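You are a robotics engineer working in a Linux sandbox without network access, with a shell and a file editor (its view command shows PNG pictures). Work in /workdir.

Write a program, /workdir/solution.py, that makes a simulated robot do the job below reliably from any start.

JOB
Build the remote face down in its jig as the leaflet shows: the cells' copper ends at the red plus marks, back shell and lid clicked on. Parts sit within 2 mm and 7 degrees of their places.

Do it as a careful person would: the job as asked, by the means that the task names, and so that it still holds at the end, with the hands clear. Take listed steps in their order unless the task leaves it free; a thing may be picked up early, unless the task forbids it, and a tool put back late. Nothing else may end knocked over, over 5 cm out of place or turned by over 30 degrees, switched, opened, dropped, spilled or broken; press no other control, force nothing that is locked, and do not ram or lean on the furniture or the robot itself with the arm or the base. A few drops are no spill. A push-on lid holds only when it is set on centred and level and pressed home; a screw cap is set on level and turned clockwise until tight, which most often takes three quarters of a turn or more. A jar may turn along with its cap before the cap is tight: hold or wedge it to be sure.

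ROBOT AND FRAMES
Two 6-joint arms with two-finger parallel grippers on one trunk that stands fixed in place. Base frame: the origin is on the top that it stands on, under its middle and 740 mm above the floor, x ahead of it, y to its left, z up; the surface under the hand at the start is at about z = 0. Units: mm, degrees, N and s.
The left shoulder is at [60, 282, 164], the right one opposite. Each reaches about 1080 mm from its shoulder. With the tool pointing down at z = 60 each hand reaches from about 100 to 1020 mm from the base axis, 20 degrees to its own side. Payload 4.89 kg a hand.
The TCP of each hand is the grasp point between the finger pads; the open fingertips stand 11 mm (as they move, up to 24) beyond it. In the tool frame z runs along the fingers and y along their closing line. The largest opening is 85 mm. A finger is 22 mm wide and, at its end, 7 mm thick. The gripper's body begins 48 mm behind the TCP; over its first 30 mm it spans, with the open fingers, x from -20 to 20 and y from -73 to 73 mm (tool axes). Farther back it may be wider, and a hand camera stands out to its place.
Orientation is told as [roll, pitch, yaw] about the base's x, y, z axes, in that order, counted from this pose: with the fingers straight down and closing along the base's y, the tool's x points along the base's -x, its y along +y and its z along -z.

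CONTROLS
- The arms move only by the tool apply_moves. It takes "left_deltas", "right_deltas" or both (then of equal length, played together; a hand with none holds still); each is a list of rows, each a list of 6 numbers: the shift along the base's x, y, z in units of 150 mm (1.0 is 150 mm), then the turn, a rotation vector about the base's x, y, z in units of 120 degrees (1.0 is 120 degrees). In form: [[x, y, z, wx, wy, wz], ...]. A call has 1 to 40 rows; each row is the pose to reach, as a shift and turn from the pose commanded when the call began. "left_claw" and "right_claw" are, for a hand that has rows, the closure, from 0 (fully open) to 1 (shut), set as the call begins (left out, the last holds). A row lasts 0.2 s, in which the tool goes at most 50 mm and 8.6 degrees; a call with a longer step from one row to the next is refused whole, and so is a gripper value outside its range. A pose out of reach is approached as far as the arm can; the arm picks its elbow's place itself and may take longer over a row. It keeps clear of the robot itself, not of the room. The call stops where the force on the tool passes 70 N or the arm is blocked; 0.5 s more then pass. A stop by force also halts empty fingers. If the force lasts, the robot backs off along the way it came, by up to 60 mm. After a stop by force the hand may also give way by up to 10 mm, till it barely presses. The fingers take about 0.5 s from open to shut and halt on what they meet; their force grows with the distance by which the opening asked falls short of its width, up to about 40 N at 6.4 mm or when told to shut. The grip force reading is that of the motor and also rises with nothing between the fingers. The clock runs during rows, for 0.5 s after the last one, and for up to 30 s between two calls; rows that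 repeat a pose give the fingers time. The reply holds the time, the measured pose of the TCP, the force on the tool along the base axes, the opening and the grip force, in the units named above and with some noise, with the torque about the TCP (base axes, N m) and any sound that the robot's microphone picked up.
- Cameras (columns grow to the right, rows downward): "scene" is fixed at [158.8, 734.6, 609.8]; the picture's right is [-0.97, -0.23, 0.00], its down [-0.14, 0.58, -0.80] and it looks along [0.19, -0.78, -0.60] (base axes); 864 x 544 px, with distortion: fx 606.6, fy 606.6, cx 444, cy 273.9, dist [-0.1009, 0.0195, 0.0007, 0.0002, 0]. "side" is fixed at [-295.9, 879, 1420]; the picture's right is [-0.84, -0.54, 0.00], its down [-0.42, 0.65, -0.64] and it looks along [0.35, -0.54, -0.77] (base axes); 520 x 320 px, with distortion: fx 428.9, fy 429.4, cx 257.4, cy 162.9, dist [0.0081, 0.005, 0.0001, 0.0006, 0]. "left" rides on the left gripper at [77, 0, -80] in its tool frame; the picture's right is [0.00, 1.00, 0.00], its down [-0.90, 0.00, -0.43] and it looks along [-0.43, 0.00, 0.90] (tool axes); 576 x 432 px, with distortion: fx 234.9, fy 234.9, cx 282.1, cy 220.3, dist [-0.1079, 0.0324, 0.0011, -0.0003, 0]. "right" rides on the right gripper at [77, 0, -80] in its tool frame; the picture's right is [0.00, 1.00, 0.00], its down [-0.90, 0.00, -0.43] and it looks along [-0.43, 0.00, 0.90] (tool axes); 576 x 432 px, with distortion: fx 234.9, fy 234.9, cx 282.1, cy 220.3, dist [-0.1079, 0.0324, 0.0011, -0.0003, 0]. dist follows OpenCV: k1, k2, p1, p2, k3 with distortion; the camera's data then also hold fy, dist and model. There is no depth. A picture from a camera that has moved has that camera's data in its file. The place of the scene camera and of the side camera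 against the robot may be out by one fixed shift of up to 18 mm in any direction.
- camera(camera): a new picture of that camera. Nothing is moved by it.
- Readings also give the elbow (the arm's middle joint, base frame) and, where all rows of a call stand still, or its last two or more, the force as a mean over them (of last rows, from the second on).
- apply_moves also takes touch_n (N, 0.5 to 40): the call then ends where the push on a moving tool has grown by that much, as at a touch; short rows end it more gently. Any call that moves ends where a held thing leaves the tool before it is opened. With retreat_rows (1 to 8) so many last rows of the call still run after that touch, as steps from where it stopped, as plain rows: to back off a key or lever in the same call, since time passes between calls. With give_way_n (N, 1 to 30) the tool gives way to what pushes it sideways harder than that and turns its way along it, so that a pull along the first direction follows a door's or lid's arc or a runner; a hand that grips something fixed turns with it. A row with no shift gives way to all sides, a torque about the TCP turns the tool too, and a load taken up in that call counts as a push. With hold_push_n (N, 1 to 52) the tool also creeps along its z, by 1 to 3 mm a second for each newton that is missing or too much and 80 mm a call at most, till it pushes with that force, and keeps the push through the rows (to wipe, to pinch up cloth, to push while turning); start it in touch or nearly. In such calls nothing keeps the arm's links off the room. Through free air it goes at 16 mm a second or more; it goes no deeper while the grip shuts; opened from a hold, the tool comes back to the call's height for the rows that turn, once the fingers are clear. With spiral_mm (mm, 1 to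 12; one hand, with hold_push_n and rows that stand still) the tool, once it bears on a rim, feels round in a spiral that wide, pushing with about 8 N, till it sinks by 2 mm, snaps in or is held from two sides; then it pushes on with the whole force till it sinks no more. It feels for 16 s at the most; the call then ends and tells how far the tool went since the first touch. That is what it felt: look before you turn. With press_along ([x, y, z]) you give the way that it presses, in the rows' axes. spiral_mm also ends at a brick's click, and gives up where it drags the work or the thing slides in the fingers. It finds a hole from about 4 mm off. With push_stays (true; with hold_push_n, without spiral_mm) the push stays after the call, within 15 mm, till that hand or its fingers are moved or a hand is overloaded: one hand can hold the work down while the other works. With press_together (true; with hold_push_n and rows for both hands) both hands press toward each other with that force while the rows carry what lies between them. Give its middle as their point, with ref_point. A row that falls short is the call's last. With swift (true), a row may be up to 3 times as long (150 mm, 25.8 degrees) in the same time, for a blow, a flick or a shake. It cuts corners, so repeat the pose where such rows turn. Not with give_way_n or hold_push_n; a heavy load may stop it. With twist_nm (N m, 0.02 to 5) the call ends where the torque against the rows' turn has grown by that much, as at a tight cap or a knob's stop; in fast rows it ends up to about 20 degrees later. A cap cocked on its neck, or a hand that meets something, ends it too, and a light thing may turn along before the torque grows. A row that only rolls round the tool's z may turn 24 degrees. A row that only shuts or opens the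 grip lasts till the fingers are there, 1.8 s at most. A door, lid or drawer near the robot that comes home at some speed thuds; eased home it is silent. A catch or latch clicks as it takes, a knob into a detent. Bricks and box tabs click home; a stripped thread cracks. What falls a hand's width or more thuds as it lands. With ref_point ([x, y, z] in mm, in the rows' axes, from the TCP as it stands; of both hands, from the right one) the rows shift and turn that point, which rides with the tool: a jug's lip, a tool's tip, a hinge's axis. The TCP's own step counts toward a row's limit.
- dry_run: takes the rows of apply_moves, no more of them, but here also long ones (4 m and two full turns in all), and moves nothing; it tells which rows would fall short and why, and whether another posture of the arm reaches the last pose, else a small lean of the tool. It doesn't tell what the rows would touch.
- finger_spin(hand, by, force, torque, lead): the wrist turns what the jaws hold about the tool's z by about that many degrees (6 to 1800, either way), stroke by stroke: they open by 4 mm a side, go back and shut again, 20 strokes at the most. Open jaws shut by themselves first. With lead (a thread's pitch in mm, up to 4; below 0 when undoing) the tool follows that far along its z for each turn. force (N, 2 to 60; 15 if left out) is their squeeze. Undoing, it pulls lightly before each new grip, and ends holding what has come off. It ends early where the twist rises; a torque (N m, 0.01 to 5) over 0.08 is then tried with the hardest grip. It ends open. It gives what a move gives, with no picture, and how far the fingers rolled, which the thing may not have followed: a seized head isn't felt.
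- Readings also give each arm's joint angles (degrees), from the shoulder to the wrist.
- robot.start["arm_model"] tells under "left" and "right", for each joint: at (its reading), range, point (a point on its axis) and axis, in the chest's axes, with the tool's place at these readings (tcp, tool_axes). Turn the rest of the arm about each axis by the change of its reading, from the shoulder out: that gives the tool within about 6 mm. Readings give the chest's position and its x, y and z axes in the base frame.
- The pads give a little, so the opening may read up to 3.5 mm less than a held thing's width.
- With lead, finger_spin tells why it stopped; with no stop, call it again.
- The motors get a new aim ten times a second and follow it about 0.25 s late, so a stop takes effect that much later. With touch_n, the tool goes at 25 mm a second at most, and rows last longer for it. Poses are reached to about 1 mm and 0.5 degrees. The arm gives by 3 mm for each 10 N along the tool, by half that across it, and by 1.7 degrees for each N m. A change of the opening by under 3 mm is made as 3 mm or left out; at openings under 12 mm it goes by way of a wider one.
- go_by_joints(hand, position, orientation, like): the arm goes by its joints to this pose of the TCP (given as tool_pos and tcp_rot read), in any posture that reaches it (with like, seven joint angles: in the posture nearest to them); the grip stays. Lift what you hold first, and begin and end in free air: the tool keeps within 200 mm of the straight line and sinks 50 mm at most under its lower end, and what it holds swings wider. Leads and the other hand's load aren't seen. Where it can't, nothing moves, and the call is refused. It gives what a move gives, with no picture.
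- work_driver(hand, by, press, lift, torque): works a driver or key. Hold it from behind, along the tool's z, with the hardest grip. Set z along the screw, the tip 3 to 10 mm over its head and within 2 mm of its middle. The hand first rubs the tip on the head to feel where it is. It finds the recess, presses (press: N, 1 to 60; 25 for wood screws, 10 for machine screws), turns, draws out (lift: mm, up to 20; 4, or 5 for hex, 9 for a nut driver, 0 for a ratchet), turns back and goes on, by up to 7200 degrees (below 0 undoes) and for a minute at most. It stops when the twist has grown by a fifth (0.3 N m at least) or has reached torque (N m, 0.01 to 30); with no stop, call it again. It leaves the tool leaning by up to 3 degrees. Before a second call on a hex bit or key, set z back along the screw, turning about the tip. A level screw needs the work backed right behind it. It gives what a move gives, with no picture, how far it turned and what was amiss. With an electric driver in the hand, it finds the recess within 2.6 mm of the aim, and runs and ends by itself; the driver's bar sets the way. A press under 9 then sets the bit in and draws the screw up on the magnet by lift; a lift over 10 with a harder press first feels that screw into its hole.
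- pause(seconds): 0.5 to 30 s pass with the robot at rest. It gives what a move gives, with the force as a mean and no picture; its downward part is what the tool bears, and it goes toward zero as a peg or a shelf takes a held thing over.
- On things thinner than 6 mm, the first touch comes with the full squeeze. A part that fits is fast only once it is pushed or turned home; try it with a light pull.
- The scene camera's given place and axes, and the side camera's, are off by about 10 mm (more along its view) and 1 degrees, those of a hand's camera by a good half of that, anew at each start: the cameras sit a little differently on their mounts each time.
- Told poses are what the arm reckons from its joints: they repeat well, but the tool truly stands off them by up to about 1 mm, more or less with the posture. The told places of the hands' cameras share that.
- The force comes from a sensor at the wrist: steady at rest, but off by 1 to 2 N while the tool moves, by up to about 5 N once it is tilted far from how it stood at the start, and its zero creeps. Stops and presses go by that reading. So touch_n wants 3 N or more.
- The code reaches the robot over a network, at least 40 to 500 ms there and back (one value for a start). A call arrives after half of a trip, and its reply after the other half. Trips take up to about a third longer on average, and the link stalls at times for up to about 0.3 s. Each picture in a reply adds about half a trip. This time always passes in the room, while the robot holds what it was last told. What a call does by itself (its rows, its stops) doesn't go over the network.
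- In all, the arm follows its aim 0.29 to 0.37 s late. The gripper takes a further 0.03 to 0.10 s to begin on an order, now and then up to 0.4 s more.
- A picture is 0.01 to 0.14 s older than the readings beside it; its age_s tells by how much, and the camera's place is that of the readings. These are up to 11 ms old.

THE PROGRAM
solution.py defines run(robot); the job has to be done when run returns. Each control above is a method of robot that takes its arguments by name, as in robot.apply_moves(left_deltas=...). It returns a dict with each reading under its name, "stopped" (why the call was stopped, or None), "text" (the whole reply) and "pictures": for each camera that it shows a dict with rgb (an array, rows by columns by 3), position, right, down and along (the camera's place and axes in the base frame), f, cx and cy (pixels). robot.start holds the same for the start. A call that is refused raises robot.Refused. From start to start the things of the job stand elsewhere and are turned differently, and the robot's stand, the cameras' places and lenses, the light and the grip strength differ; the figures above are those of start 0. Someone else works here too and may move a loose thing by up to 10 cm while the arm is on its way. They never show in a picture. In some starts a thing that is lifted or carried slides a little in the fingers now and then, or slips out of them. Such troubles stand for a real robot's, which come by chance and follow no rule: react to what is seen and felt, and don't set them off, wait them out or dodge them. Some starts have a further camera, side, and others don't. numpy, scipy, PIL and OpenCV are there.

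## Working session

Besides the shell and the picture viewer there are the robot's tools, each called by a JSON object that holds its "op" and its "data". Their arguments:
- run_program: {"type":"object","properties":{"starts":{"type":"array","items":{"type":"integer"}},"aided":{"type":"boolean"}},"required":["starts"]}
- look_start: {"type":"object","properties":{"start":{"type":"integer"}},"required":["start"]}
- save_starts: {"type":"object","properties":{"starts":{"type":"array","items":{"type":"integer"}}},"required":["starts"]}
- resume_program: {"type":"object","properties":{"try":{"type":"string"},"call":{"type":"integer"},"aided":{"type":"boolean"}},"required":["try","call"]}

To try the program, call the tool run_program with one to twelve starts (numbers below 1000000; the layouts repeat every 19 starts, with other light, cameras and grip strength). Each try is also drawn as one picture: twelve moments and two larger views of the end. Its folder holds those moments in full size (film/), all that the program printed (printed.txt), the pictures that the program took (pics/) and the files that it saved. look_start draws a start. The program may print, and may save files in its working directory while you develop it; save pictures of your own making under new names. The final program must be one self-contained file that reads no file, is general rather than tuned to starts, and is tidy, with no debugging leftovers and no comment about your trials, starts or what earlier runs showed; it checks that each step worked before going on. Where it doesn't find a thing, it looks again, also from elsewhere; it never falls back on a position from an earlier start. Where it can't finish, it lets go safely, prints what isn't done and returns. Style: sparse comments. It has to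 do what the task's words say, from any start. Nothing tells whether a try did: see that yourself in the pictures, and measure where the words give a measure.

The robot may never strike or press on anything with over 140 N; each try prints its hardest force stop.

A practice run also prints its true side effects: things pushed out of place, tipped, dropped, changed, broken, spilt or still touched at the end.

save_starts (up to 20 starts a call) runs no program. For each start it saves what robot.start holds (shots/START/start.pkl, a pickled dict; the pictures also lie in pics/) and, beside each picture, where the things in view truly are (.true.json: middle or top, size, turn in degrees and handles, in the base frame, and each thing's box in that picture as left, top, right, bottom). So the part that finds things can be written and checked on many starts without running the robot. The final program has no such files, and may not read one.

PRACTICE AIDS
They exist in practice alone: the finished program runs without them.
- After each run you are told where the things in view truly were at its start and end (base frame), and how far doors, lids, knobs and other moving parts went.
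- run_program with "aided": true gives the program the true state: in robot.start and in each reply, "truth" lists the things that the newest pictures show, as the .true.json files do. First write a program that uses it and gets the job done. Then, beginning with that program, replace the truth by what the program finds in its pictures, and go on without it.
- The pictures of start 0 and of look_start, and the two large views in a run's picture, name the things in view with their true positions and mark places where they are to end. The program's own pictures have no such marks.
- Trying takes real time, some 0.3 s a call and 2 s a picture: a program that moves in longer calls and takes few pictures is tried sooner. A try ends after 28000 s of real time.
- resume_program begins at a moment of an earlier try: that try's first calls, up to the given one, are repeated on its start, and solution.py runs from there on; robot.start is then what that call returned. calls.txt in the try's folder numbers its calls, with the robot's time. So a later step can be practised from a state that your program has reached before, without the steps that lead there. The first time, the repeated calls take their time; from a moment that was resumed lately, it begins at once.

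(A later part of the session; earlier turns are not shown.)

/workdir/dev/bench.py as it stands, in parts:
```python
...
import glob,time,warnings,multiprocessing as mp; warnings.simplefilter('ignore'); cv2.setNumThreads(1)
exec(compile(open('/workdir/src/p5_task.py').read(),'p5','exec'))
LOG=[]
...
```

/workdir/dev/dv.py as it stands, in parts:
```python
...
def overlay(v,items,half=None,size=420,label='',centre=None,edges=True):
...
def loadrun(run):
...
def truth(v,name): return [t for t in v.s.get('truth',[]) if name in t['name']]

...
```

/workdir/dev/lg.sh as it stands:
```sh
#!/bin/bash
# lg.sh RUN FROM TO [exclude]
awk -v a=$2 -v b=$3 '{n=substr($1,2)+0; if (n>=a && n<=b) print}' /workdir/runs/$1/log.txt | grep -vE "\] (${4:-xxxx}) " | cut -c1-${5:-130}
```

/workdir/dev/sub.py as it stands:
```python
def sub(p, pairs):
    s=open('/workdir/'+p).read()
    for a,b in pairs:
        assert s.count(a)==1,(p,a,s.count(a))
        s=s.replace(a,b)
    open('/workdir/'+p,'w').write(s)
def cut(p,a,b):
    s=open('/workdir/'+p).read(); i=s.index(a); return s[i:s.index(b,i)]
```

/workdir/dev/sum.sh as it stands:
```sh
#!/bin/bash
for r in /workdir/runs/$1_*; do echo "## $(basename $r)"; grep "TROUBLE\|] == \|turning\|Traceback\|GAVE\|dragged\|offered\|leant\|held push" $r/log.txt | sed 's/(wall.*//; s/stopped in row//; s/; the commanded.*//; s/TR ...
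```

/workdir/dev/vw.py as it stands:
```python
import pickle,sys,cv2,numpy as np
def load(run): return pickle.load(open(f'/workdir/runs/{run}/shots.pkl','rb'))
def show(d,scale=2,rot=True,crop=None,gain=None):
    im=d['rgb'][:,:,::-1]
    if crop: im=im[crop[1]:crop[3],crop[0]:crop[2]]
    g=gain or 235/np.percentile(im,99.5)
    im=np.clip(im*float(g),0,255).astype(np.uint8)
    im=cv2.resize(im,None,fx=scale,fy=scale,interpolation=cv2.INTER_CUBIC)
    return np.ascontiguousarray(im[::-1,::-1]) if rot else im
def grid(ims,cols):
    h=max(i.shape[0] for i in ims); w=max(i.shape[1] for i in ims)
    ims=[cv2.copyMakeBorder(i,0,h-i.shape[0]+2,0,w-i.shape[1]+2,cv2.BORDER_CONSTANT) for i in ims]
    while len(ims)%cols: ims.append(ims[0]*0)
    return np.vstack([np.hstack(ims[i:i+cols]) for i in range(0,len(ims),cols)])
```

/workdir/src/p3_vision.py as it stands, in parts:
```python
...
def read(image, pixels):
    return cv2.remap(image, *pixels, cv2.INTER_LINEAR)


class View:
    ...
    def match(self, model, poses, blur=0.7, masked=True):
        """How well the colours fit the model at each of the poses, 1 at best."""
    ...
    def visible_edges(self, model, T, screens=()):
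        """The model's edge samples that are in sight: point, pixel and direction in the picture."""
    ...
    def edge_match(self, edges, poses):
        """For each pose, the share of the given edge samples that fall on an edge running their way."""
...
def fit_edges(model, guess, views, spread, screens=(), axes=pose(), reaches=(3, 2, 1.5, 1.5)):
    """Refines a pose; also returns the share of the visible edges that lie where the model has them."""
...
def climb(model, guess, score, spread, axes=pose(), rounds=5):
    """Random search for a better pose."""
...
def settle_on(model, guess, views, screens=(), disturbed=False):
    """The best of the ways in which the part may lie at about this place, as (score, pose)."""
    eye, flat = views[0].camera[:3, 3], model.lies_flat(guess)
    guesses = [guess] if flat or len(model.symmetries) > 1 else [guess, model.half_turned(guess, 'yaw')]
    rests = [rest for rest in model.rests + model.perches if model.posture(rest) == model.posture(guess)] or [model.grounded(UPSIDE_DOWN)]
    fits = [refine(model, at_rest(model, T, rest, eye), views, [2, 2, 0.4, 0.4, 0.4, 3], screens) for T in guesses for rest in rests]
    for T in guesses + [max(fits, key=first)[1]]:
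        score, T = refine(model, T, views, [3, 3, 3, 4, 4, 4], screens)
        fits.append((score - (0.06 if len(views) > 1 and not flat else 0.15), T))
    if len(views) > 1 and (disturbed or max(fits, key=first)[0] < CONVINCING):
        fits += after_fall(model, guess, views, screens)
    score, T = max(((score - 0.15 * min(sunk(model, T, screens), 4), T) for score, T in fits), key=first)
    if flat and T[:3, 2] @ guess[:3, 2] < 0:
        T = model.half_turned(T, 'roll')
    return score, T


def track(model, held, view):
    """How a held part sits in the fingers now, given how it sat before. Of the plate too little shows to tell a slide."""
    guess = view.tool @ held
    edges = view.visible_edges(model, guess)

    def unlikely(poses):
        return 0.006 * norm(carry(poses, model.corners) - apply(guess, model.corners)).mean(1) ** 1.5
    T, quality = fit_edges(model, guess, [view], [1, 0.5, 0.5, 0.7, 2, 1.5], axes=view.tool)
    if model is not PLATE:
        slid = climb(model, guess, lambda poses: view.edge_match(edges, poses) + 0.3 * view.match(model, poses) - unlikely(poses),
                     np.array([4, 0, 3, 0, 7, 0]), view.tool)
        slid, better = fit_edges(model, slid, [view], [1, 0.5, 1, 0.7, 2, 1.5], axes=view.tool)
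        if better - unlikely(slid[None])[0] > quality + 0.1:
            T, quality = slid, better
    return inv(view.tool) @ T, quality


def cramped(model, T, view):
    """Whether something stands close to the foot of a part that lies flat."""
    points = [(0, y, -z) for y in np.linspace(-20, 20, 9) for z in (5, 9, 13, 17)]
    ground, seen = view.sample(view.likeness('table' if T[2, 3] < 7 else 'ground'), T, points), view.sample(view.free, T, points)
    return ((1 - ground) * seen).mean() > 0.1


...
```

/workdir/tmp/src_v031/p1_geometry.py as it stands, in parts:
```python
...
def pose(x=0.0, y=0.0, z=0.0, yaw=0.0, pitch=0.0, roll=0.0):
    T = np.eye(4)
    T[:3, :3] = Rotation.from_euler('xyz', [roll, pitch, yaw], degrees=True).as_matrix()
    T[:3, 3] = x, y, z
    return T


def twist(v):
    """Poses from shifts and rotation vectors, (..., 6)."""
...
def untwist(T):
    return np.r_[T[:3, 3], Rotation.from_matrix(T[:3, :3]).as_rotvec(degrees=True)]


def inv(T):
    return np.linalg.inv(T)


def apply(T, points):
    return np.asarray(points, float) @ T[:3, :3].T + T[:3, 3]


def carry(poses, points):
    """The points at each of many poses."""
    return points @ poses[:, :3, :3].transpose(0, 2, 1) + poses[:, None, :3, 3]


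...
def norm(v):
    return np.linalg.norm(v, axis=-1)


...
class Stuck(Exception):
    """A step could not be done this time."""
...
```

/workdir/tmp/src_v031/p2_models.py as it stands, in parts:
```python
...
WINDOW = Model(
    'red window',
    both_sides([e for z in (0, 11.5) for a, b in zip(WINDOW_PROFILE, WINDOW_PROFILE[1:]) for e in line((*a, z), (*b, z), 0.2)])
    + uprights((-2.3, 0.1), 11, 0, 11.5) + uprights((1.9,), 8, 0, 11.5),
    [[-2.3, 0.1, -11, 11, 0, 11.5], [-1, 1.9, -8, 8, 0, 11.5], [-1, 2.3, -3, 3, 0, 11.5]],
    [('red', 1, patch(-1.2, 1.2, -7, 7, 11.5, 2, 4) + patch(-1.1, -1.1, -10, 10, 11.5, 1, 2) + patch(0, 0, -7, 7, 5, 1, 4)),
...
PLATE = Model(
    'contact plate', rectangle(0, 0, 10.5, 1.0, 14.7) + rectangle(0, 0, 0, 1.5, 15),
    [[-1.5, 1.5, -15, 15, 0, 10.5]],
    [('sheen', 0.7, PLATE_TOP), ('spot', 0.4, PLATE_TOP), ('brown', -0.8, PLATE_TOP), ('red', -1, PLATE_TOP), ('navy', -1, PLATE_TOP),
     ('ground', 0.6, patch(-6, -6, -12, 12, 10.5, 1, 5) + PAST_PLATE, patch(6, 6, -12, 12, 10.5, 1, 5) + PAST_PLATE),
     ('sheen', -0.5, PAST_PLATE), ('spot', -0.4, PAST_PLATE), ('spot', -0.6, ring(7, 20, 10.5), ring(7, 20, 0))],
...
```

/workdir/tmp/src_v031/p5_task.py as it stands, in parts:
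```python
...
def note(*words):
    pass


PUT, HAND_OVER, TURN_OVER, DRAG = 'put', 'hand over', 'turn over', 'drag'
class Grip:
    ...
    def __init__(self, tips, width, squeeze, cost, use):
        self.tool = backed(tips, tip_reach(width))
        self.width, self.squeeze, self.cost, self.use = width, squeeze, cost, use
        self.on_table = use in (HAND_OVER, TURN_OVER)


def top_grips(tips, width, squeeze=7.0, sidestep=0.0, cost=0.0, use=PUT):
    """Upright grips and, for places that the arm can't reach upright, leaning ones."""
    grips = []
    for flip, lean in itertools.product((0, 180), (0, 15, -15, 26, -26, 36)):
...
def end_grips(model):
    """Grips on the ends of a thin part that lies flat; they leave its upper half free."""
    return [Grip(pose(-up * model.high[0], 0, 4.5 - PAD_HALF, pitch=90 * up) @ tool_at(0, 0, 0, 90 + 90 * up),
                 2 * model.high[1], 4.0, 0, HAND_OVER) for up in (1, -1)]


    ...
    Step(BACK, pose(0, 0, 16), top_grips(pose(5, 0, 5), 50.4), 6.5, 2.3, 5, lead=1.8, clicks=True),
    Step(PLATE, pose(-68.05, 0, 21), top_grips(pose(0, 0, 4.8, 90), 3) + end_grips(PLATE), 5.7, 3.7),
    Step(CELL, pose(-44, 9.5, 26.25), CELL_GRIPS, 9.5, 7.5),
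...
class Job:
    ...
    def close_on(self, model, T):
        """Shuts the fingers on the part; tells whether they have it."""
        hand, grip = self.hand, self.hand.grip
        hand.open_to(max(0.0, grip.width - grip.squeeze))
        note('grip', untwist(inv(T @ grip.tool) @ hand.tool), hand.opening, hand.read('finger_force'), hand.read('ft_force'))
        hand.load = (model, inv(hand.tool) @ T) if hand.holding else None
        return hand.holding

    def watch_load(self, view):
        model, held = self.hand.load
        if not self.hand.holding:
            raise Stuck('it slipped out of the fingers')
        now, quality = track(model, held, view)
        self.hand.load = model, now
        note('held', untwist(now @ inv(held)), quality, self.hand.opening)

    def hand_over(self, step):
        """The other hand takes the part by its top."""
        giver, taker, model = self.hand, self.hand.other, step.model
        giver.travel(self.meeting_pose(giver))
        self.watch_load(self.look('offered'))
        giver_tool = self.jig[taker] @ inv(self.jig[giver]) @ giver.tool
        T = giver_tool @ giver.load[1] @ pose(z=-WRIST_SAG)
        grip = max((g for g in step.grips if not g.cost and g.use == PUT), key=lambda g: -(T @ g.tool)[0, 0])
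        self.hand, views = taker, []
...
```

{"op": "run_program", "data": {"starts": [106,108,110,112,113,124,126,128], "aided": true}}

```text
start 106: the program ran to its end; ended at 721 s after 358 calls; force stops 0; side effects: none; picture: runs/031_start106/film.png
truly, at the start (base frame, mm): display middle [291.0, 277.0, 19.0], turned -114.0 degrees; key mat middle [323.0, 347.0, 20.0], turned -114.0 degrees; orange power button middle [350.0, 406.0, 21.0], turned -114.0 degrees; circuit board middle [373.0, 275.0, 22.0], turned -114.0 degrees; contact plate middle [434.0, -150.0, 5.0], turned 114.0 degrees; small black cell middle [272.0, -236.0, 19.0], turned -96.0 degrees; small black cell middle [263.0, -320.0, 19.0], turned -96.0 degrees; back shell middle [350.0, -219.0, 19.0], turned -96.0 degrees; battery lid middle [548.0, -307.0, 6.0], turned -97.0 degrees; leaflet middle [577.0, -24.0, 133.0], turned -89.0 degrees; left parts board middle [341.0, 301.0, 9.0], turned -114.0 degrees; front shell middle [278.0, 5.0, 14.0], turned -90.0 degrees; right parts board middle [306.0, -259.0, 14.0], turned -96.0 degrees
truly, at the end (base frame, mm): display middle [279.0, -39.0, 13.0], turned -90.0 degrees; key mat middle [278.0, 37.0, 11.0], turned -90.0 degrees; orange power button middle [278.0, -4.0, 12.0], turned -90.0 degrees; circuit board middle [279.0, 6.0, 21.0], turned -90.0 degrees; contact plate middle [278.0, 74.0, 26.0], turned 90.0 degrees; small black cell middle [288.0, 50.0, 26.0], turned -90.0 degrees; small black cell middle [268.0, 50.0, 26.0], turned 90.0 degrees; back shell middle [278.0, 5.0, 23.0], turned -90.0 degrees; battery lid middle [278.0, 52.0, 28.0], turned -90.0 degrees

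start 108: the program ran to its end; ended at 511 s after 327 calls; force stops 0; side effects: none; picture: runs/031_start108/film.png
truly, at the start (base frame, mm): display middle [235.0, 194.0, 19.0], turned -88.0 degrees; key mat middle [233.0, 271.0, 20.0], turned -88.0 degrees; orange power button middle [231.0, 336.0, 21.0], turned -88.0 degrees; red window middle [378.0, -12.0, 6.0], turned 23.0 degrees; circuit board middle [309.0, 228.0, 22.0], turned -88.0 degrees; small black cell middle [219.0, -295.0, 19.0], turned -95.0 degrees; small black cell middle [212.0, -380.0, 19.0], turned -95.0 degrees; back shell middle [297.0, -277.0, 19.0], turned -95.0 degrees; battery lid middle [440.0, -308.0, 6.0], turned -1.0 degrees; leaflet middle [553.0, 11.0, 133.0], turned -99.0 degrees; front shell middle [228.0, 5.0, 14.0], turned -90.0 degrees; left parts board middle [269.0, 237.0, 9.0], turned -88.0 degrees; right parts board middle [253.0, -318.0, 14.0], turned -95.0 degrees
truly, at the end (base frame, mm): display middle [228.0, -40.0, 13.0], turned -90.0 degrees; key mat middle [229.0, 36.0, 11.0], turned -90.0 degrees; orange power button middle [229.0, -4.0, 12.0], turned -90.0 degrees; circuit board middle [228.0, 5.0, 21.0], turned -90.0 degrees; small black cell middle [219.0, 49.0, 26.0], turned 91.0 degrees; small black cell middle [238.0, 49.0, 26.0], turned -89.0 degrees; back shell middle [228.0, 5.0, 23.0], turned -90.0 degrees; battery lid middle [228.0, 51.0, 28.0], turned -90.0 degrees

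start 110: the program ran to its end; ended at 501 s after 328 calls; force stops 0; side effects: none; picture: runs/031_start110/film.png
truly, at the start (base frame, mm): display middle [186.0, 232.0, 19.0], turned -87.0 degrees; key mat middle [182.0, 309.0, 20.0], turned -87.0 degrees; orange power button middle [179.0, 374.0, 21.0], turned -87.0 degrees; red window middle [319.0, -170.0, 6.0], turned 96.0 degrees; circuit board middle [259.0, 268.0, 22.0], turned -87.0 degrees; contact plate middle [435.0, -33.0, 5.0], turned 112.0 degrees; small black cell middle [258.0, -332.0, 19.0], turned -71.0 degrees; small black cell middle [285.0, -412.0, 19.0], turned -71.0 degrees; back shell middle [321.0, -284.0, 19.0], turned -71.0 degrees; battery lid middle [407.0, -454.0, 10.0], turned 55.0 degrees; leaflet middle [577.0, -41.0, 133.0], turned -89.0 degrees; left parts board middle [219.0, 275.0, 9.0], turned -87.0 degrees
truly, at the end (base frame, mm): display middle [228.0, -90.0, 13.0], turned -90.0 degrees; key mat middle [228.0, -14.0, 11.0], turned -90.0 degrees; orange power button middle [228.0, -54.0, 12.0], turned -90.0 degrees; circuit board middle [229.0, -45.0, 21.0], turned -90.0 degrees; contact plate middle [228.0, 24.0, 26.0], turned 90.0 degrees; small black cell middle [219.0, -1.0, 26.0], turned 90.0 degrees; small black cell middle [238.0, 0.0, 26.0], turned -90.0 degrees; back shell middle [228.0, -45.0, 23.0], turned -90.0 degrees; battery lid middle [228.0, 2.0, 28.0], turned -90.0 degrees

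start 112: the program ran to its end; ended at 569 s after 328 calls; force stops 0; side effects: none; picture: runs/031_start112/film.png
truly, at the start (base frame, mm): display middle [255.0, 166.0, 19.0], turned -100.0 degrees; key mat middle [268.0, 242.0, 20.0], turned -100.0 degrees; orange power button middle [279.0, 306.0, 21.0], turned -100.0 degrees; red window middle [392.0, 31.0, 6.0], turned -6.0 degrees; circuit board middle [334.0, 185.0, 22.0], turned -100.0 degrees; contact plate middle [369.0, -140.0, 5.0], turned 177.0 degrees; small black cell middle [261.0, -332.0, 19.0], turned -59.0 degrees; small black cell middle [305.0, -404.0, 19.0], turned -59.0 degrees; back shell middle [362.0, -291.0, 19.0], turned -170.0 degrees; battery lid middle [438.0, -471.0, 6.0], turned -16.0 degrees; leaflet middle [614.0, -111.0, 133.0], turned -86.0 degrees; right parts board middle [302.0, -330.0, 14.0], turned -59.0 degrees; front shell middle [278.0, -45.0, 14.0], turned -90.0 degrees; left parts board middle [296.0, 201.0, 9.0], turned -100.0 degrees
truly, at the end (base frame, mm): display middle [278.0, -90.0, 13.0], turned -90.0 degrees; red window middle [279.0, -119.0, 17.0], turned -90.0 degrees; circuit board middle [279.0, -45.0, 21.0], turned -90.0 degrees; contact plate middle [279.0, 23.0, 26.0], turned -90.0 degrees; small black cell middle [288.0, -1.0, 26.0], turned -90.0 degrees; small black cell middle [269.0, -1.0, 26.0], turned 89.0 degrees; back shell middle [278.0, -45.0, 23.0], turned -90.0 degrees; battery lid middle [278.0, 1.0, 28.0], turned -90.0 degrees

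start 113: the program ran to its end; ended at 519 s after 318 calls; force stops 0; side effects: none; picture: runs/031_start113/film.png
truly, at the start (base frame, mm): display middle [244.0, 214.0, 19.0], turned -69.0 degrees; key mat middle [217.0, 286.0, 20.0], turned -69.0 degrees; orange power button middle [194.0, 347.0, 21.0], turned -69.0 degrees; red window middle [349.0, 177.0, 14.0], turned 157.0 degrees; circuit board middle [303.0, 271.0, 22.0], turned -69.0 degrees; contact plate middle [254.0, -110.0, 12.0], turned 38.0 degrees; small black cell middle [268.0, -230.0, 19.0], turned -90.0 degrees; small black cell middle [267.0, -315.0, 19.0], turned -90.0 degrees; back shell middle [343.0, -205.0, 19.0], turned -90.0 degrees; battery lid middle [336.0, -473.0, 6.0], turned 179.0 degrees; leaflet middle [521.0, 87.0, 133.0], turned -90.0 degrees; left parts board middle [262.0, 266.0, 9.0], turned -69.0 degrees; right parts board middle [303.0, -250.0, 14.0], turned -90.0 degrees
truly, at the end (base frame, mm): display middle [228.0, -40.0, 13.0], turned -90.0 degrees; key mat middle [228.0, 37.0, 11.0], turned -90.0 degrees; orange power button middle [229.0, -4.0, 12.0], turned -90.0 degrees; circuit board middle [228.0, 6.0, 21.0], turned -90.0 degrees; contact plate middle [228.0, 73.0, 26.0], turned 91.0 degrees; small black cell middle [218.0, 49.0, 26.0], turned 90.0 degrees; small black cell middle [238.0, 50.0, 26.0], turned -89.0 degrees; back shell middle [228.0, 5.0, 23.0], turned -90.0 degrees; battery lid middle [228.0, 52.0, 28.0], turned -90.0 degrees

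start 124: the program ran to its end; ended at 603 s after 320 calls; force stops 0; side effects: none; picture: runs/031_start124/film.png
truly, at the start (base frame, mm): display middle [283.0, 167.0, 19.0], turned -90.0 degrees; key mat middle [282.0, 244.0, 20.0], turned -90.0 degrees; orange power button middle [282.0, 309.0, 21.0], turned -90.0 degrees; red window middle [208.0, -50.0, 6.0], turned 100.0 degrees; circuit board middle [357.0, 200.0, 22.0], turned -90.0 degrees; contact plate middle [396.0, -263.0, 5.0], turned 171.0 degrees; small black cell middle [203.0, -333.0, 19.0], turned -82.0 degrees; small black cell middle [215.0, -418.0, 19.0], turned -82.0 degrees; back shell middle [275.0, -299.0, 19.0], turned -82.0 degrees; battery lid middle [567.0, -413.0, 6.0], turned -140.0 degrees; leaflet middle [585.0, -11.0, 133.0], turned -91.0 degrees; left parts board middle [317.0, 209.0, 9.0], turned -90.0 degrees
truly, at the end (base frame, mm): display middle [279.0, -90.0, 13.0], turned -90.0 degrees; key mat middle [279.0, -14.0, 11.0], turned -90.0 degrees; orange power button middle [278.0, -54.0, 12.0], turned -90.0 degrees; circuit board middle [278.0, -44.0, 21.0], turned -90.0 degrees; contact plate middle [279.0, 23.0, 26.0], turned -90.0 degrees; small black cell middle [288.0, -1.0, 26.0], turned -89.0 degrees; small black cell middle [269.0, -1.0, 26.0], turned 90.0 degrees; back shell middle [279.0, -45.0, 23.0], turned -90.0 degrees; battery lid middle [278.0, 2.0, 28.0], turned -90.0 degrees

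start 126: the program ran to its end; ended at 650 s after 382 calls; force stops 0; side effects: none; picture: runs/031_start126/film.png
truly, at the start (base frame, mm): display middle [223.0, 167.0, 19.0], turned -100.0 degrees; key mat middle [236.0, 243.0, 20.0], turned -100.0 degrees; orange power button middle [247.0, 307.0, 21.0], turned -100.0 degrees; red window middle [328.0, 59.0, 2.0], turned 93.0 degrees; circuit board middle [303.0, 186.0, 22.0], turned -100.0 degrees; contact plate middle [168.0, -270.0, 5.0], turned -42.0 degrees; small black cell middle [326.0, -323.0, 19.0], turned -98.0 degrees; small black cell middle [313.0, -407.0, 19.0], turned -98.0 degrees; back shell middle [405.0, -309.0, 19.0], turned -98.0 degrees; battery lid middle [380.0, -579.0, 6.0], turned 104.0 degrees; leaflet middle [596.0, -42.0, 133.0], turned -95.0 degrees; right parts board middle [358.0, -348.0, 14.0], turned -98.0 degrees
truly, at the end (base frame, mm): key mat middle [278.0, -64.0, 11.0], turned -90.0 degrees; orange power button middle [279.0, -104.0, 12.0], turned -90.0 degrees; circuit board middle [279.0, -95.0, 21.0], turned -90.0 degrees; small black cell middle [288.0, -51.0, 26.0], turned -90.0 degrees; small black cell middle [268.0, -51.0, 26.0], turned 90.0 degrees; back shell middle [278.0, -95.0, 23.0], turned -90.0 degrees; battery lid middle [278.0, -49.0, 28.0], turned -91.0 degrees

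start 128: the program ran to its end; ended at 583 s after 311 calls; force stops 0; side effects: none; picture: runs/031_start128/film.png
truly, at the start (base frame, mm): display middle [298.0, 206.0, 19.0], turned -90.0 degrees; key mat middle [298.0, 283.0, 20.0], turned -90.0 degrees; orange power button middle [299.0, 348.0, 21.0], turned -90.0 degrees; red window middle [340.0, 86.0, 6.0], turned -117.0 degrees; circuit board middle [373.0, 238.0, 22.0], turned -90.0 degrees; contact plate middle [481.0, -339.0, 5.0], turned 139.0 degrees; small black cell middle [258.0, -350.0, 19.0], turned -80.0 degrees; small black cell middle [273.0, -434.0, 19.0], turned -80.0 degrees; back shell middle [293.0, -221.0, 15.0], turned 7.0 degrees; battery lid middle [393.0, -425.0, 12.0], turned -163.0 degrees; leaflet middle [570.0, 12.0, 133.0], turned -83.0 degrees; left parts board middle [333.0, 248.0, 9.0], turned -90.0 degrees; front shell middle [278.0, -45.0, 14.0], turned -90.0 degrees; right parts board middle [296.0, -364.0, 14.0], turned -80.0 degrees
truly, at the end (base frame, mm): display middle [278.0, -89.0, 13.0], turned -90.0 degrees; key mat middle [279.0, -13.0, 11.0], turned -90.0 degrees; orange power button middle [278.0, -54.0, 12.0], turned -90.0 degrees; red window middle [278.0, -118.0, 17.0], turned -89.0 degrees; circuit board middle [279.0, -44.0, 21.0], turned -90.0 degrees; contact plate middle [279.0, 23.0, 26.0], turned 91.0 degrees; small black cell middle [288.0, -1.0, 26.0], turned -90.0 degrees; small black cell middle [269.0, -1.0, 26.0], turned 90.0 degrees; back shell middle [278.0, -45.0, 23.0], turned -90.0 degrees; battery lid middle [278.0, 2.0, 28.0], turned -90.0 degrees
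```

```bash
cd /workdir; dev/sum.sh 031; ls runs/031_start126 runs/031_start126/film; cat runs/031_start126/printed.txt | head
```

```text
## 031_start106
[54] display |[78] power button |[103] key mat |[127] red window |[169] ! it does not go in|[196] circuit board |[220] back shell |[250] contact plate |[275] cell |[300] cell |[329] battery lid |[358] end |
## 031_start108
[54] display |[78] power button |[103] key mat |[127] red window |[151] circuit board |[175] back shell |[205] contact plate |[240] cell |[270] cell |[299] battery lid |[327] end |
## 031_start110
[54] display |[83] power button |[117] key mat |[141] red window |[166] circuit board |[190] back shell |[220] contact plate |[244] cell |[270] cell |[298] battery lid |[328] end |
## 031_start112
[54] display |[67] !  6 (left hand): the held thing left the tool|[94] power button |[118] key mat |[142] red window |[166] circuit board |[190] back shell |[220] contact plate |[244] cell |[269] cell |[294] battery lid |[328] end |
## 031_start113
[54] display |[78] power button |[103] key mat |[127] red window |[154] circuit board |[178] back shell |[206] contact plate |[230] cell |[263] cell |[289] battery lid |[318] end |
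## 031_start124
[54] display |[78] power button |[102] key mat |[126] red window |[151] circuit board |[175] back shell |[203] contact plate |[230] cell |[258] cell |[291] battery lid |[320] end |
## 031_start126
[54] display |[78] power button |[103] key mat |[127] red window |[144]   true offered|[149] offered|[170] circuit board |[194] back shell |[222] contact plate |[258] ! it does not sit in its place|[289] cell |[314] cell |[354] battery lid |[382] end |
## 031_start128
[54] display |[78] power button |[102] key mat |[126] red window |[150] circuit board |[174] back shell |[202] contact plate |[231] cell |[257] cell |[282] battery lid |[311] end |
runs/031_start126:
calls.txt
film
film.png
log.txt
pics
printed.txt
shots.pkl
solution.py
states.pkl
times.txt

runs/031_start126/film:
00_0s.png
01_26s.png
02_53s.png
03_102s.png
04_131s.png
05_175s.png
06_220s.png
07_275s.png
08_350s.png
09_434s.png
10_541s.png
11_650s.png
```

View /workdir/runs/031_start126/film.png

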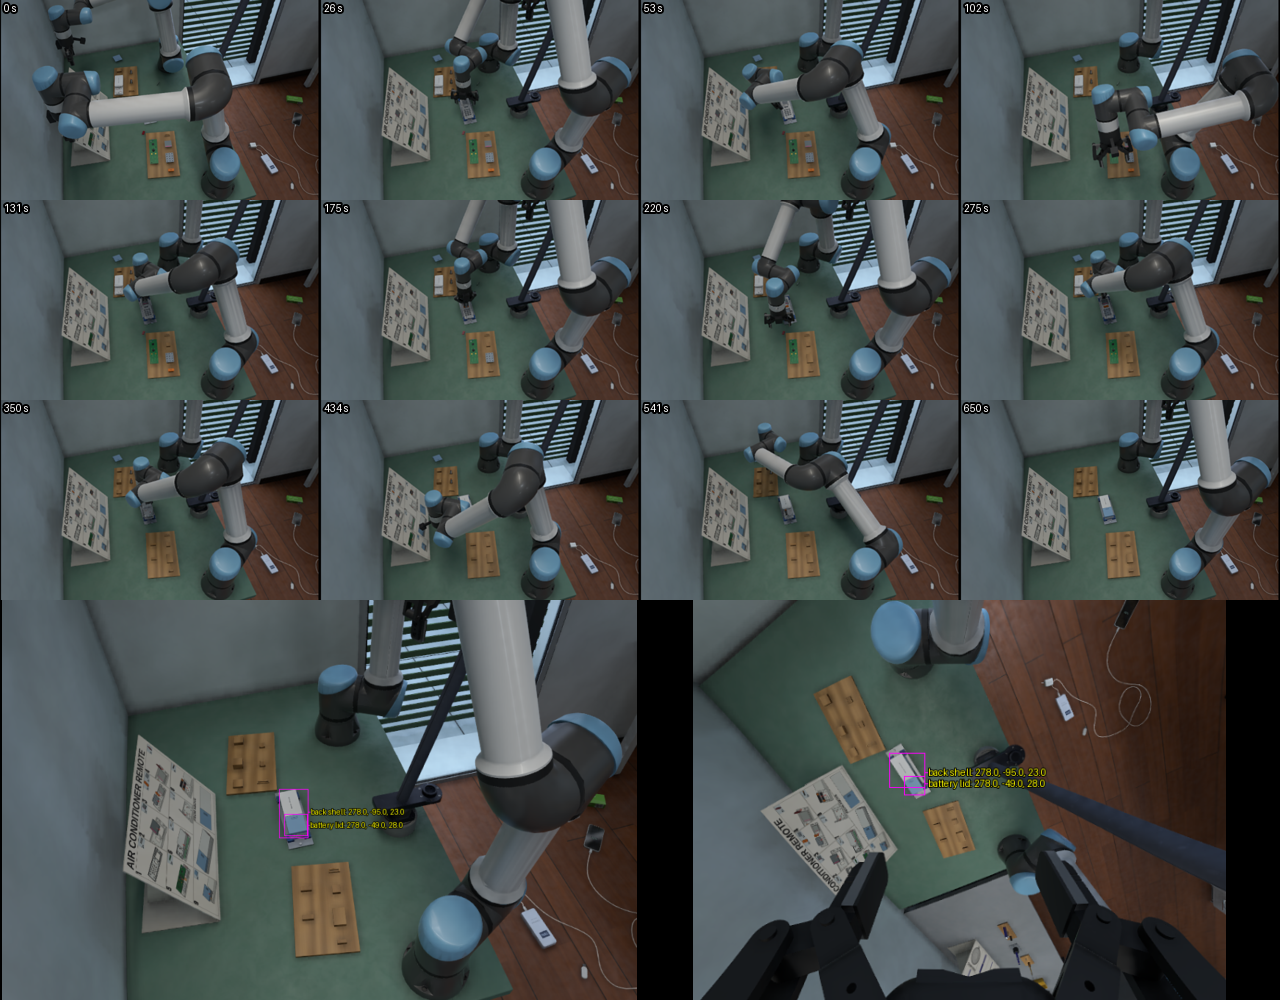

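```bash
cd /workdir; dev/lg.sh 031_start126 226 262 "seen|joint|jig|KEY|TEXT" 150 | uniq; echo; dev/lg.sh 031_start106 130 172 "seen|joint|jig|KEY|TEXT" 150 | uniq
```

```text
[226]   true aside [168.0, -270.0, 5.0] -42.00 0
[226] part <164.1 -269.0 6.0 r24.0 p-0.0 y124.3> 1
[227] chose left 3 0.00 put
[229]   true hover [168.0, -270.0, 5.0] -42.00 0
[229] part <169.4 -270.5 -0.3 r0.2 p5.7 y137.8> 2
[230] chose left 3 0.00 put
[232]   true hover [168.0, -270.0, 5.0] -42.00 0
[232] part <168.0 -271.2 -0.8 r4.9 p2.8 y137.8> 3
[235] grip [ 0.05 -0.12 -0.02  0.23  0.04 -0.04] 3.30 28.2 [0.2 0.1 0.8]
[237] held [-0.45 -0.18  0.04  0.47  0.78  0.85] 0.46 3.30
[239] held [-0.83  0.13 -0.01  0.03  0.86  0.41] 0.37 3.30
[241] down 1.19 [ 0.22  0.18  2.91  0.18 -0.52 -0.18] [-0.9 -0.4  5.5]
[246] press 8 True 4.24 [-0.4  0.2  1.5]
[248] press 8 True 4.14 [-0.5  0.2  1.7]
[251]   true pressed [280.0, -27.0, 29.0] -89.00 12
[251] pressed [ 0.21  0.48 -0.11  0.06  0.02  0.94] 0.67
[254] grip [ 0.28 -0.04  0.18 -0.   -0.1  -0.01] 3.00 27.3 [-0.5  0.   0.1]
[258] TROUBLE it does not sit in its place
[259]   true trouble [438.0, 59.0, 5.0] -90.00 0
[262] chose left 3 0.00 put

[131]   true aside [166.0, 54.0, 6.0] 103.00 0
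[131] part <166.4 54.5 -0.1 r-0.0 p0.0 y103.2> 1
[132] chose left 4.60 0.00 put
[134]   true hover [166.0, 54.0, 6.0] 103.00 0
[134] part <166.4 55.0 0.6 r-0.0 p-0.0 y103.0> 2
[137] grip [-0.49 -1.18  0.46  0.   -0.1   0.19] 4.40 44.5 [0.1 0.2 0.3]
[139] held [ 0.02 -0.57  0.   -0.36  0.05  2.99] 0.35 4.40
[142] held [ 0.21 -0.05  0.01 -0.03  0.03  2.29] 0.41 4.40
[144] down 0.00 [-0.05  0.72  4.89 -0.11  0.23  0.11] [0.1 0.7 1.7]
[145] down 0.00 [-0.06  0.65  4.48  0.13 -0.15  0.01] [-0.6  0.9  3.3]
[147] held [-0.31 -0.11 -0.04 -0.1   0.31  0.93] 0.41 4.40
[149] down 0.00 [ 1.51  0.35  5.47 -0.07 -0.28  0.18] [0.3 0.  0.9]
[150] down 0.00 [-0.17  0.24  5.47  0.08  0.24 -0.21] [0.8 3.9 3.5]
[152] held [-0.02  0.15  0.02 -0.11  0.16  0.46] 0.53 4.40
[154] down 0.00 [-0.48 -0.09  5.05 -0.02 -0.22  0.18] [ 0.3 -0.3  1. ]
[155] down 0.00 [-0.43 -0.06  4.95 -0.16  0.06  0.08] [-0.5  0.7  2.9]
[157] held [ 0.38 -0.19  0.02 -0.2  -0.25  0.49] 0.39 4.40
[159] down 0.00 [ 0.09  1.04  5.46  0.09  0.07 -0.1 ] [0.3 0.1 1.5]
[160] down 0.00 [-0.3   0.39  5.16 -0.01  0.06 -0.1 ] [-0.3  0.6  3.2]
[162] held [ 0.09  0.12 -0.06  0.03 -0.32 -0.76] 0.42 4.40
[164] down 0.00 [ 0.51 -1.09  5.57 -0.07 -0.2   0.19] [ 0.2 -0.1  1.1]
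[165] down 0.00 [-0.34 -0.9   4.88 -0.1   0.1   0.09] [-1.2  3.1  3.7]
[169] TROUBLE it does not go in
[170]   true trouble [436.0, 89.0, 6.0] -84.00 0
```

```bash
cd /workdir/dev; cat > chk.py <<'E'
"""last known truth of every part relative to the jig, from aided shots"""
import sys,pickle,glob,numpy as np
WANT={'display':(0,-45,13),'orange power button':(0,-9,12),'key mat':(0,31,11),'red window':(0,-74,17),'circuit board':(0,.5,21),'back shell':(0,0,23),'contact plate':(0,68,26),'battery lid':(0,46.4,28)}
for f in sorted(glob.glob(f'../runs/{sys.argv[1]}_*/shots.pkl')):
    S=pickle.load(open(f,'rb'))['shots']; last={}; firsts={}
    for s in S:
        for t in s['truth']: last[t['name']]=(s['call'],t); firsts.setdefault(t['name'],t)
    j=np.array(firsts['front shell']['centre'])*[1,1,0]; out=[]
    for n,w in WANT.items():
        c,t=last[n]; d=np.array(t['centre'])-j-w
        out.append(f"{n.split()[-1][:4]}@{c}:{np.abs(d).max():.0f}/{t['tilt']}"+(f"/y{t['yaw']:.0f}" if 'window' in n else ''))
    moved=[f"{n[:7]} {np.linalg.norm(np.array(last[n][1]['centre'])-firsts[n]['centre']):.0f}" for n in last if n not in WANT and 'cell' not in n]
    log=open(f.replace('shots.pkl','log.txt')).read()
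    print(f[8:20],*out,'|',*moved,'| snaps',log.count('KEY heard') and sum('snap' in l for l in log.splitlines() if 'KEY heard' in l))
E
python chk.py 031; python chk.py 027; grep -h "KEY" ../runs/031_*/log.txt | cut -d' ' -f2- | cut -c1-80 | sed 's/[0-9.-]\+/N/g' | sort | uniq -c | sort -rn | head
```

```text
031_start106 disp@356:1/0 butt@356:0/0 mat@356:1/0 wind@342:0/0/y-90 boar@356:1/0 shel@356:0/0 plat@356:1/0 lid@356:1/0 | right p 0 leaflet 0 front s 0 left pa 0 | snaps 2
031_start108 disp@325:0/0 butt@325:1/0 mat@325:1/0 wind@325:0/0/y-89 boar@325:0/0 shel@325:0/0 plat@325:1/0 lid@325:0/0 | right p 0 leaflet 0 front s 0 left pa 0 | snaps 2
031_start110 disp@326:0/0 butt@326:0/0 mat@326:0/0 wind@326:0/0/y-90 boar@326:1/0 shel@326:0/0 plat@326:1/0 lid@326:1/0 | right p 0 front s 0 leaflet 0 left pa 0 | snaps 2
031_start112 disp@326:0/0 butt@326:1/0 mat@326:0/0 wind@326:1/0/y-90 boar@326:1/0 shel@326:0/0 plat@326:1/0 lid@326:0/0 | right p 0 front s 0 leaflet 0 left pa 0 | snaps 2
031_start113 disp@316:0/0 butt@316:1/0 mat@316:1/0 wind@316:0/0/y-89 boar@316:0/0 shel@316:0/0 plat@316:0/0 lid@316:1/0 | right p 0 front s 0 leaflet 0 left pa 0 | snaps 2
031_start124 disp@318:1/0 butt@318:0/0 mat@318:1/0 wind@318:1/0/y-91 boar@318:0/0 shel@318:1/0 plat@318:1/0 lid@318:1/0 | right p 0 front s 1 leaflet 0 left pa 0 | snaps 2
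031_start126 disp@380:0/0 butt@380:1/0 mat@380:0/0 wind@380:0/180/y-90 boar@380:1/0 shel@380:0/0 plat@380:0/0 lid@380:0/0 | right p 0 front s 0 leaflet 0 left pa 0 | snaps 2
031_start128 disp@309:1/0 butt@309:0/0 mat@309:1/0 wind@309:1/0/y-89 boar@309:1/0 shel@309:0/0 plat@309:1/0 lid@309:1/0 | right p 0 front s 0 leaflet 0 left pa 0 | snaps 2
027_start100 disp@313:0/0 butt@313:1/0 mat@313:0/0 wind@313:1/0/y-90 boar@313:0/0 shel@313:0/0 plat@313:0/0 lid@313:0/0 | right p 0 front s 0 leaflet 0 left pa 0 | snaps 2
027_start101 disp@320:1/0 butt@320:0/0 mat@320:1/0 wind@320:1/0/y-89 boar@320:0/0 shel@320:0/0 plat@320:0/0 lid@320:1/0 | right p 0 front s 0 leaflet 0 left pa 0 | snaps 2
027_start102 disp@339:0/0 butt@339:1/0 mat@339:0/0 wind@339:0/0/y-91 boar@339:0/0 shel@339:0/0 plat@339:0/0 lid@339:0/0 | right p 0 front s 0 leaflet 0 left pa 0 | snaps 2
027_start105 disp@808:0/0 butt@808:1/0 mat@808:1/0 wind@808:1/0/y-90 boar@808:0/0 shel@808:0/0 plat@808:3/12 lid@808:414/0 | right p 0 front s 0 leaflet 0 left pa 0 peg boa 0 | snaps 1
027_start111 disp@316:1/0 butt@316:1/0 mat@316:1/0 wind@316:1/0/y-90 boar@316:0/0 shel@316:0/0 plat@316:1/0 lid@316:1/0 | right p 0 leaflet 0 front s 0 left pa 0 | snaps 2
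027_start95/ disp@314:0/0 butt@314:0/0 mat@314:0/0 wind@314:0/0/y-90 boar@314:0/0 shel@314:0/0 plat@314:0/4 lid@314:0/0 | right p 0 front s 0 leaflet 0 left pa 0 | snaps 2
027_start96/ disp@498:1/0 butt@498:1/0 mat@498:1/0 wind@498:1/0/y-90 boar@498:0/0 shel@498:0/0 plat@498:1/0 lid@498:1/0 | right p 0 front s 0 leaflet 0 left pa 0 | snaps 2
027_start98/ disp@323:1/0 butt@323:1/0 mat@323:1/0 wind@323:0/0/y-90 boar@323:1/0 shel@323:0/0 plat@323:1/0 lid@323:1/0 | right p 0 front s 0 left pa 0 leaflet 0 | snaps 2
     16 KEY heard snap
```

```bash
cd /workdir/dev; cat > t44.py <<'E'
from dv import *
ims=[]
for run,k,tags in (('031_start126',3,('aside','hover','lifted','offered','taking')),('026_start88',3,('hover','lifted','offered','taking'))):
    V,D=loadrun(run)
    for v in V:
        if v.step==k and v.tag in tags:
            t=truth(v,'window')
            if t: ims.append(overlay(v,[(WINDOW,pose(*t[0]['centre'])@pose(*-WINDOW.middle))],42,380,f"{run[-3:]} {v.s['call']} {v.tag}",edges=False))
cv2.imwrite('../tmp/a.png',grid(ims[:12],4))
E
python t44.py
```

```text
(no output)
```

View /workdir/tmp/a.png

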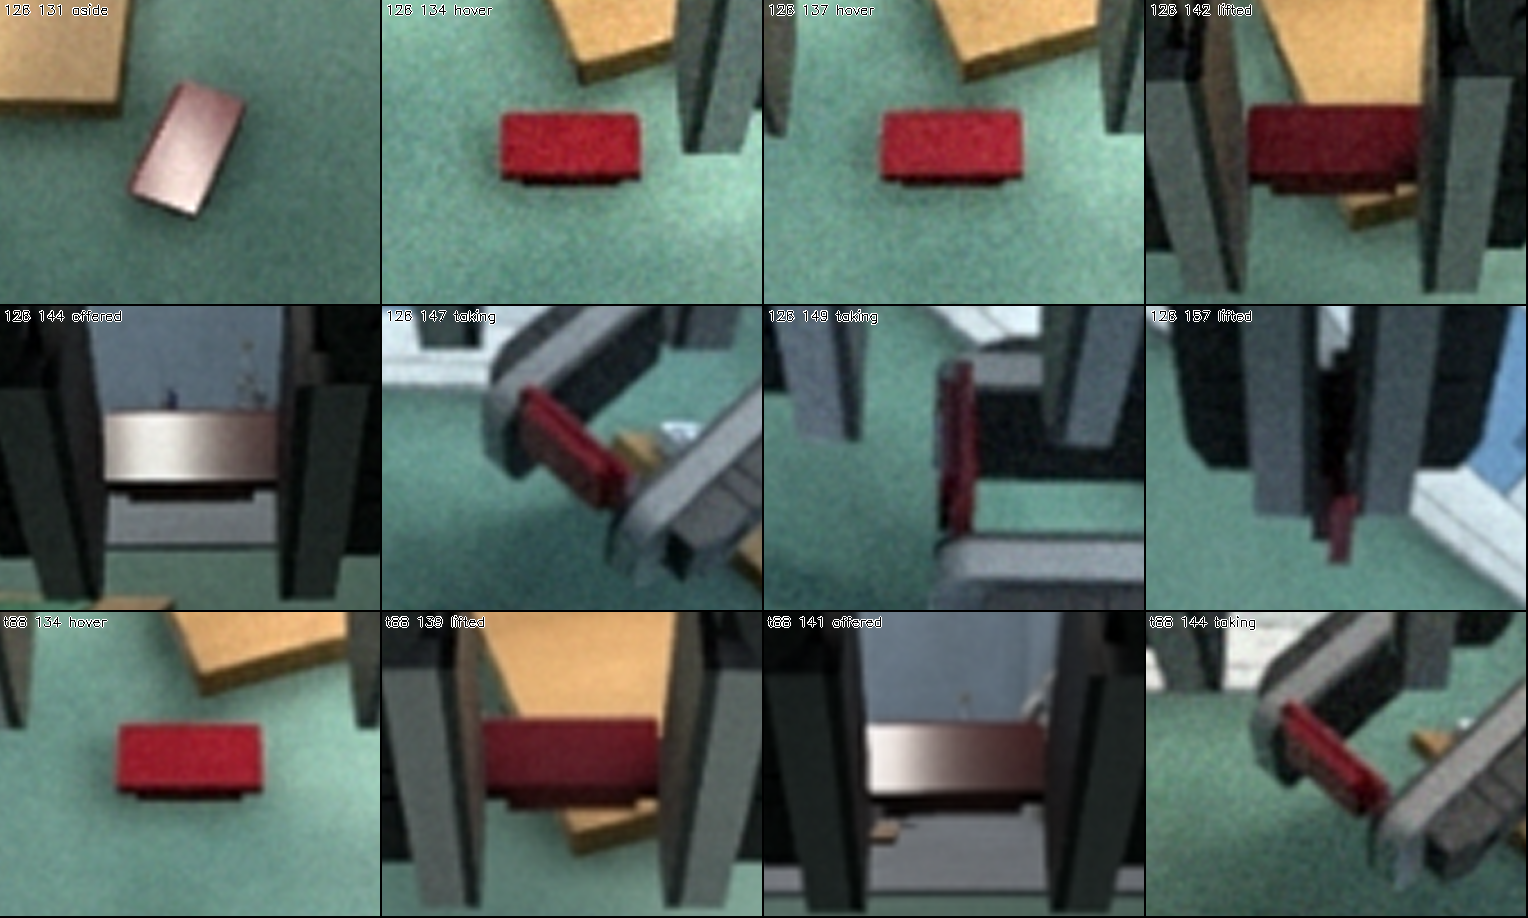

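```bash
cd /workdir/dev; cat > t44.py <<'E'
from dv import *
ims=[]
for run in ('017_start20','020_start30','020_start36'):
    V,D=loadrun(run); got=[]
    for v in V:
        if v.step==6 and v.tag in ('hover','lifted','offered','taking'):
            t=truth(v,'contact')
            if t and (t[0]['tilt']>20 or v.tag=='taking'): got.append(overlay(v,[(PLATE,pose(*t[0]['centre'])@pose(*-PLATE.middle))],46,380,f"{run[-3:]} {v.s['call']} {v.tag} t{t[0]['tilt']}",edges=False))
    ims+=got[-5:-1] if run!='017_start20' else got[-6:-2]
cv2.imwrite('../tmp/a.png',grid(ims[:12],4))
E
python t44.py
```

```text
(no output)
```

View /workdir/tmp/a.png

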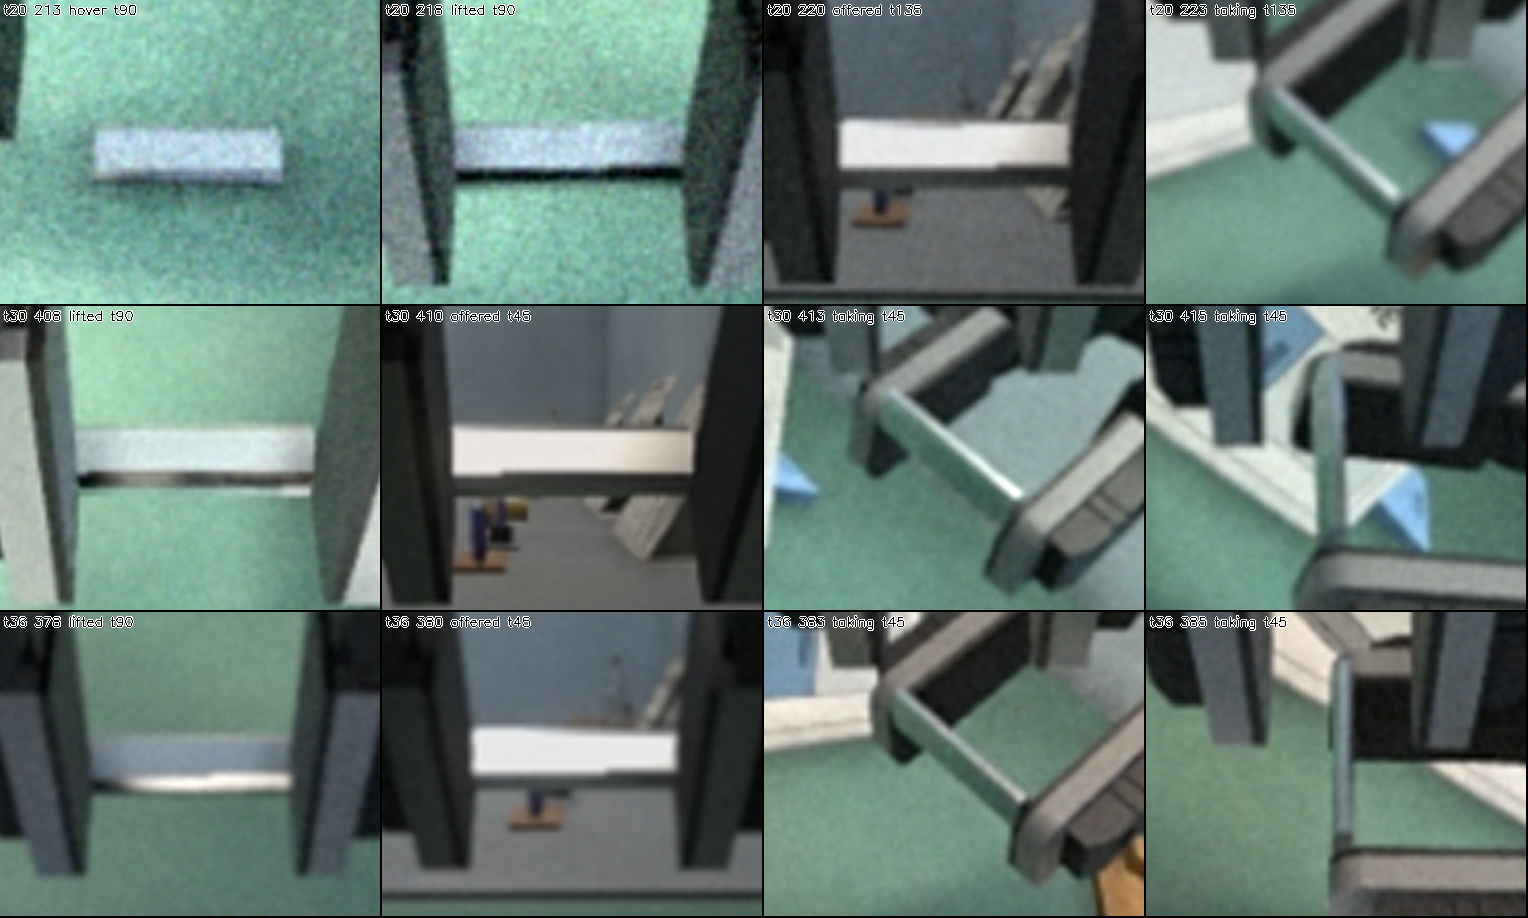

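```bash
cd /workdir/dev; python - <<'E'
from sub import *
old=cut('src/p3_vision.py','def track(','def cramped(')
sub('src/p3_vision.py',[(old,'''def track(model, held, view):
    """How a held part sits in the fingers now, given how it sat before."""
    guess = view.tool @ held
    edges = view.visible_edges(model, guess)

    def unlikely(poses):
        return 0.006 * norm(carry(poses, model.corners) - apply(guess, model.corners)).mean(1) ** 1.5
    slid = climb(model, guess, lambda poses: view.edge_match(edges, poses) + 0.3 * view.match(model, poses) - unlikely(poses),
                 np.array([4, 0, 3, 0, 7, 0]), view.tool)
    T, quality = fit_edges(model, guess, [view], [1, 0.4, 0.5, 0.7, 2, 0.6], axes=view.tool)
    slid, better = fit_edges(model, slid, [view], [1, 0.4, 1, 0.7, 2, 0.6], axes=view.tool)
    return inv(view.tool) @ (slid if better - unlikely(slid[None])[0] > quality + 0.1 else T)


'''),
("(0.06 if len(views) > 1 and not flat else 0.15)","(0.15 if len(views) == 1 or flat or model is PLATE else 0.06)"),
])
old=cut('src/p5_task.py','    def watch_load(','    def hand_over(')
sub('src/p5_task.py',[(old,'''    def watch_load(self, view):
        """Notes how the part has slid in the fingers; of the plate too little shows for that."""
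        model, held = self.hand.load
        if not self.hand.holding:
            raise Stuck('it slipped out of the fingers')
        if model is not PLATE:
            self.hand.load = model, track(model, held, view)
        note('held', untwist(self.hand.load[1] @ inv(held)), self.hand.opening)

'''),
("hand.load = (model, inv(hand.tool) @ T) if hand.holding else None","hand.load = (model, grip.squared(inv(hand.tool) @ T)) if hand.holding else None"),
('''        self.on_table = use in (HAND_OVER, TURN_OVER)
''','''        self.on_table = use in (HAND_OVER, TURN_OVER)

    def squared(self, held):
        """A part's pose in the tool's frame once the jaws have centred it and turned it their way."""
        return twist(untwist(held @ self.tool) * [1, 0, 1, 0, 1, 0]) @ inv(self.tool)
'''),
("+ end_grips(PLATE), 5.7, 3.7)","+ end_grips(PLATE), 5.7, 2.6)"),
])
E
sed -i 's/now,q=track(M,s\[.load.\],View(s\[.picture.\],h))/q=0; now=track(M,s["load"],View(s["picture"],h))/' t43.py
cd ..; grep -h "\] grip" runs/02[67]*/log.txt runs/031*/log.txt | sed 's/.*grip \[//; s/\].*//' | python -c "
import sys,numpy as np
A=np.array([l.split() for l in sys.stdin],float); print(len(A),np.sqrt((A**2).mean(0)).round(2),np.abs(A).max(0))"; cd dev; python bench.py "k==6"
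```

```text
253 [0.36 0.38 0.59 0.19 0.18 0.2 ] [1.08 1.18 4.93 0.5  0.5  0.49]
720 213 contact D [479, -365, 2] -169 90 | [ 0.3  0.1 -0.2] y0 t-9 n2 s1.47
036 341 contact  [377, -147, 2] -23 90 | [-0.8  0.3  0.7] y0 t-18 n2 s1.41
036 373 contact D [364, -110, 2] 38 90 | [ 1.3  1.4 -0.6] y0 t-0 n2 s1.55
694 212 contact  [254, -110, 12] 38 8 | [ 3.5 -1.2 -5.2] y1 t2 n2 s1.32
705 282 contact D [276, 23, 29] -89 12 | lost
5 of 38 mean time 4.3
```

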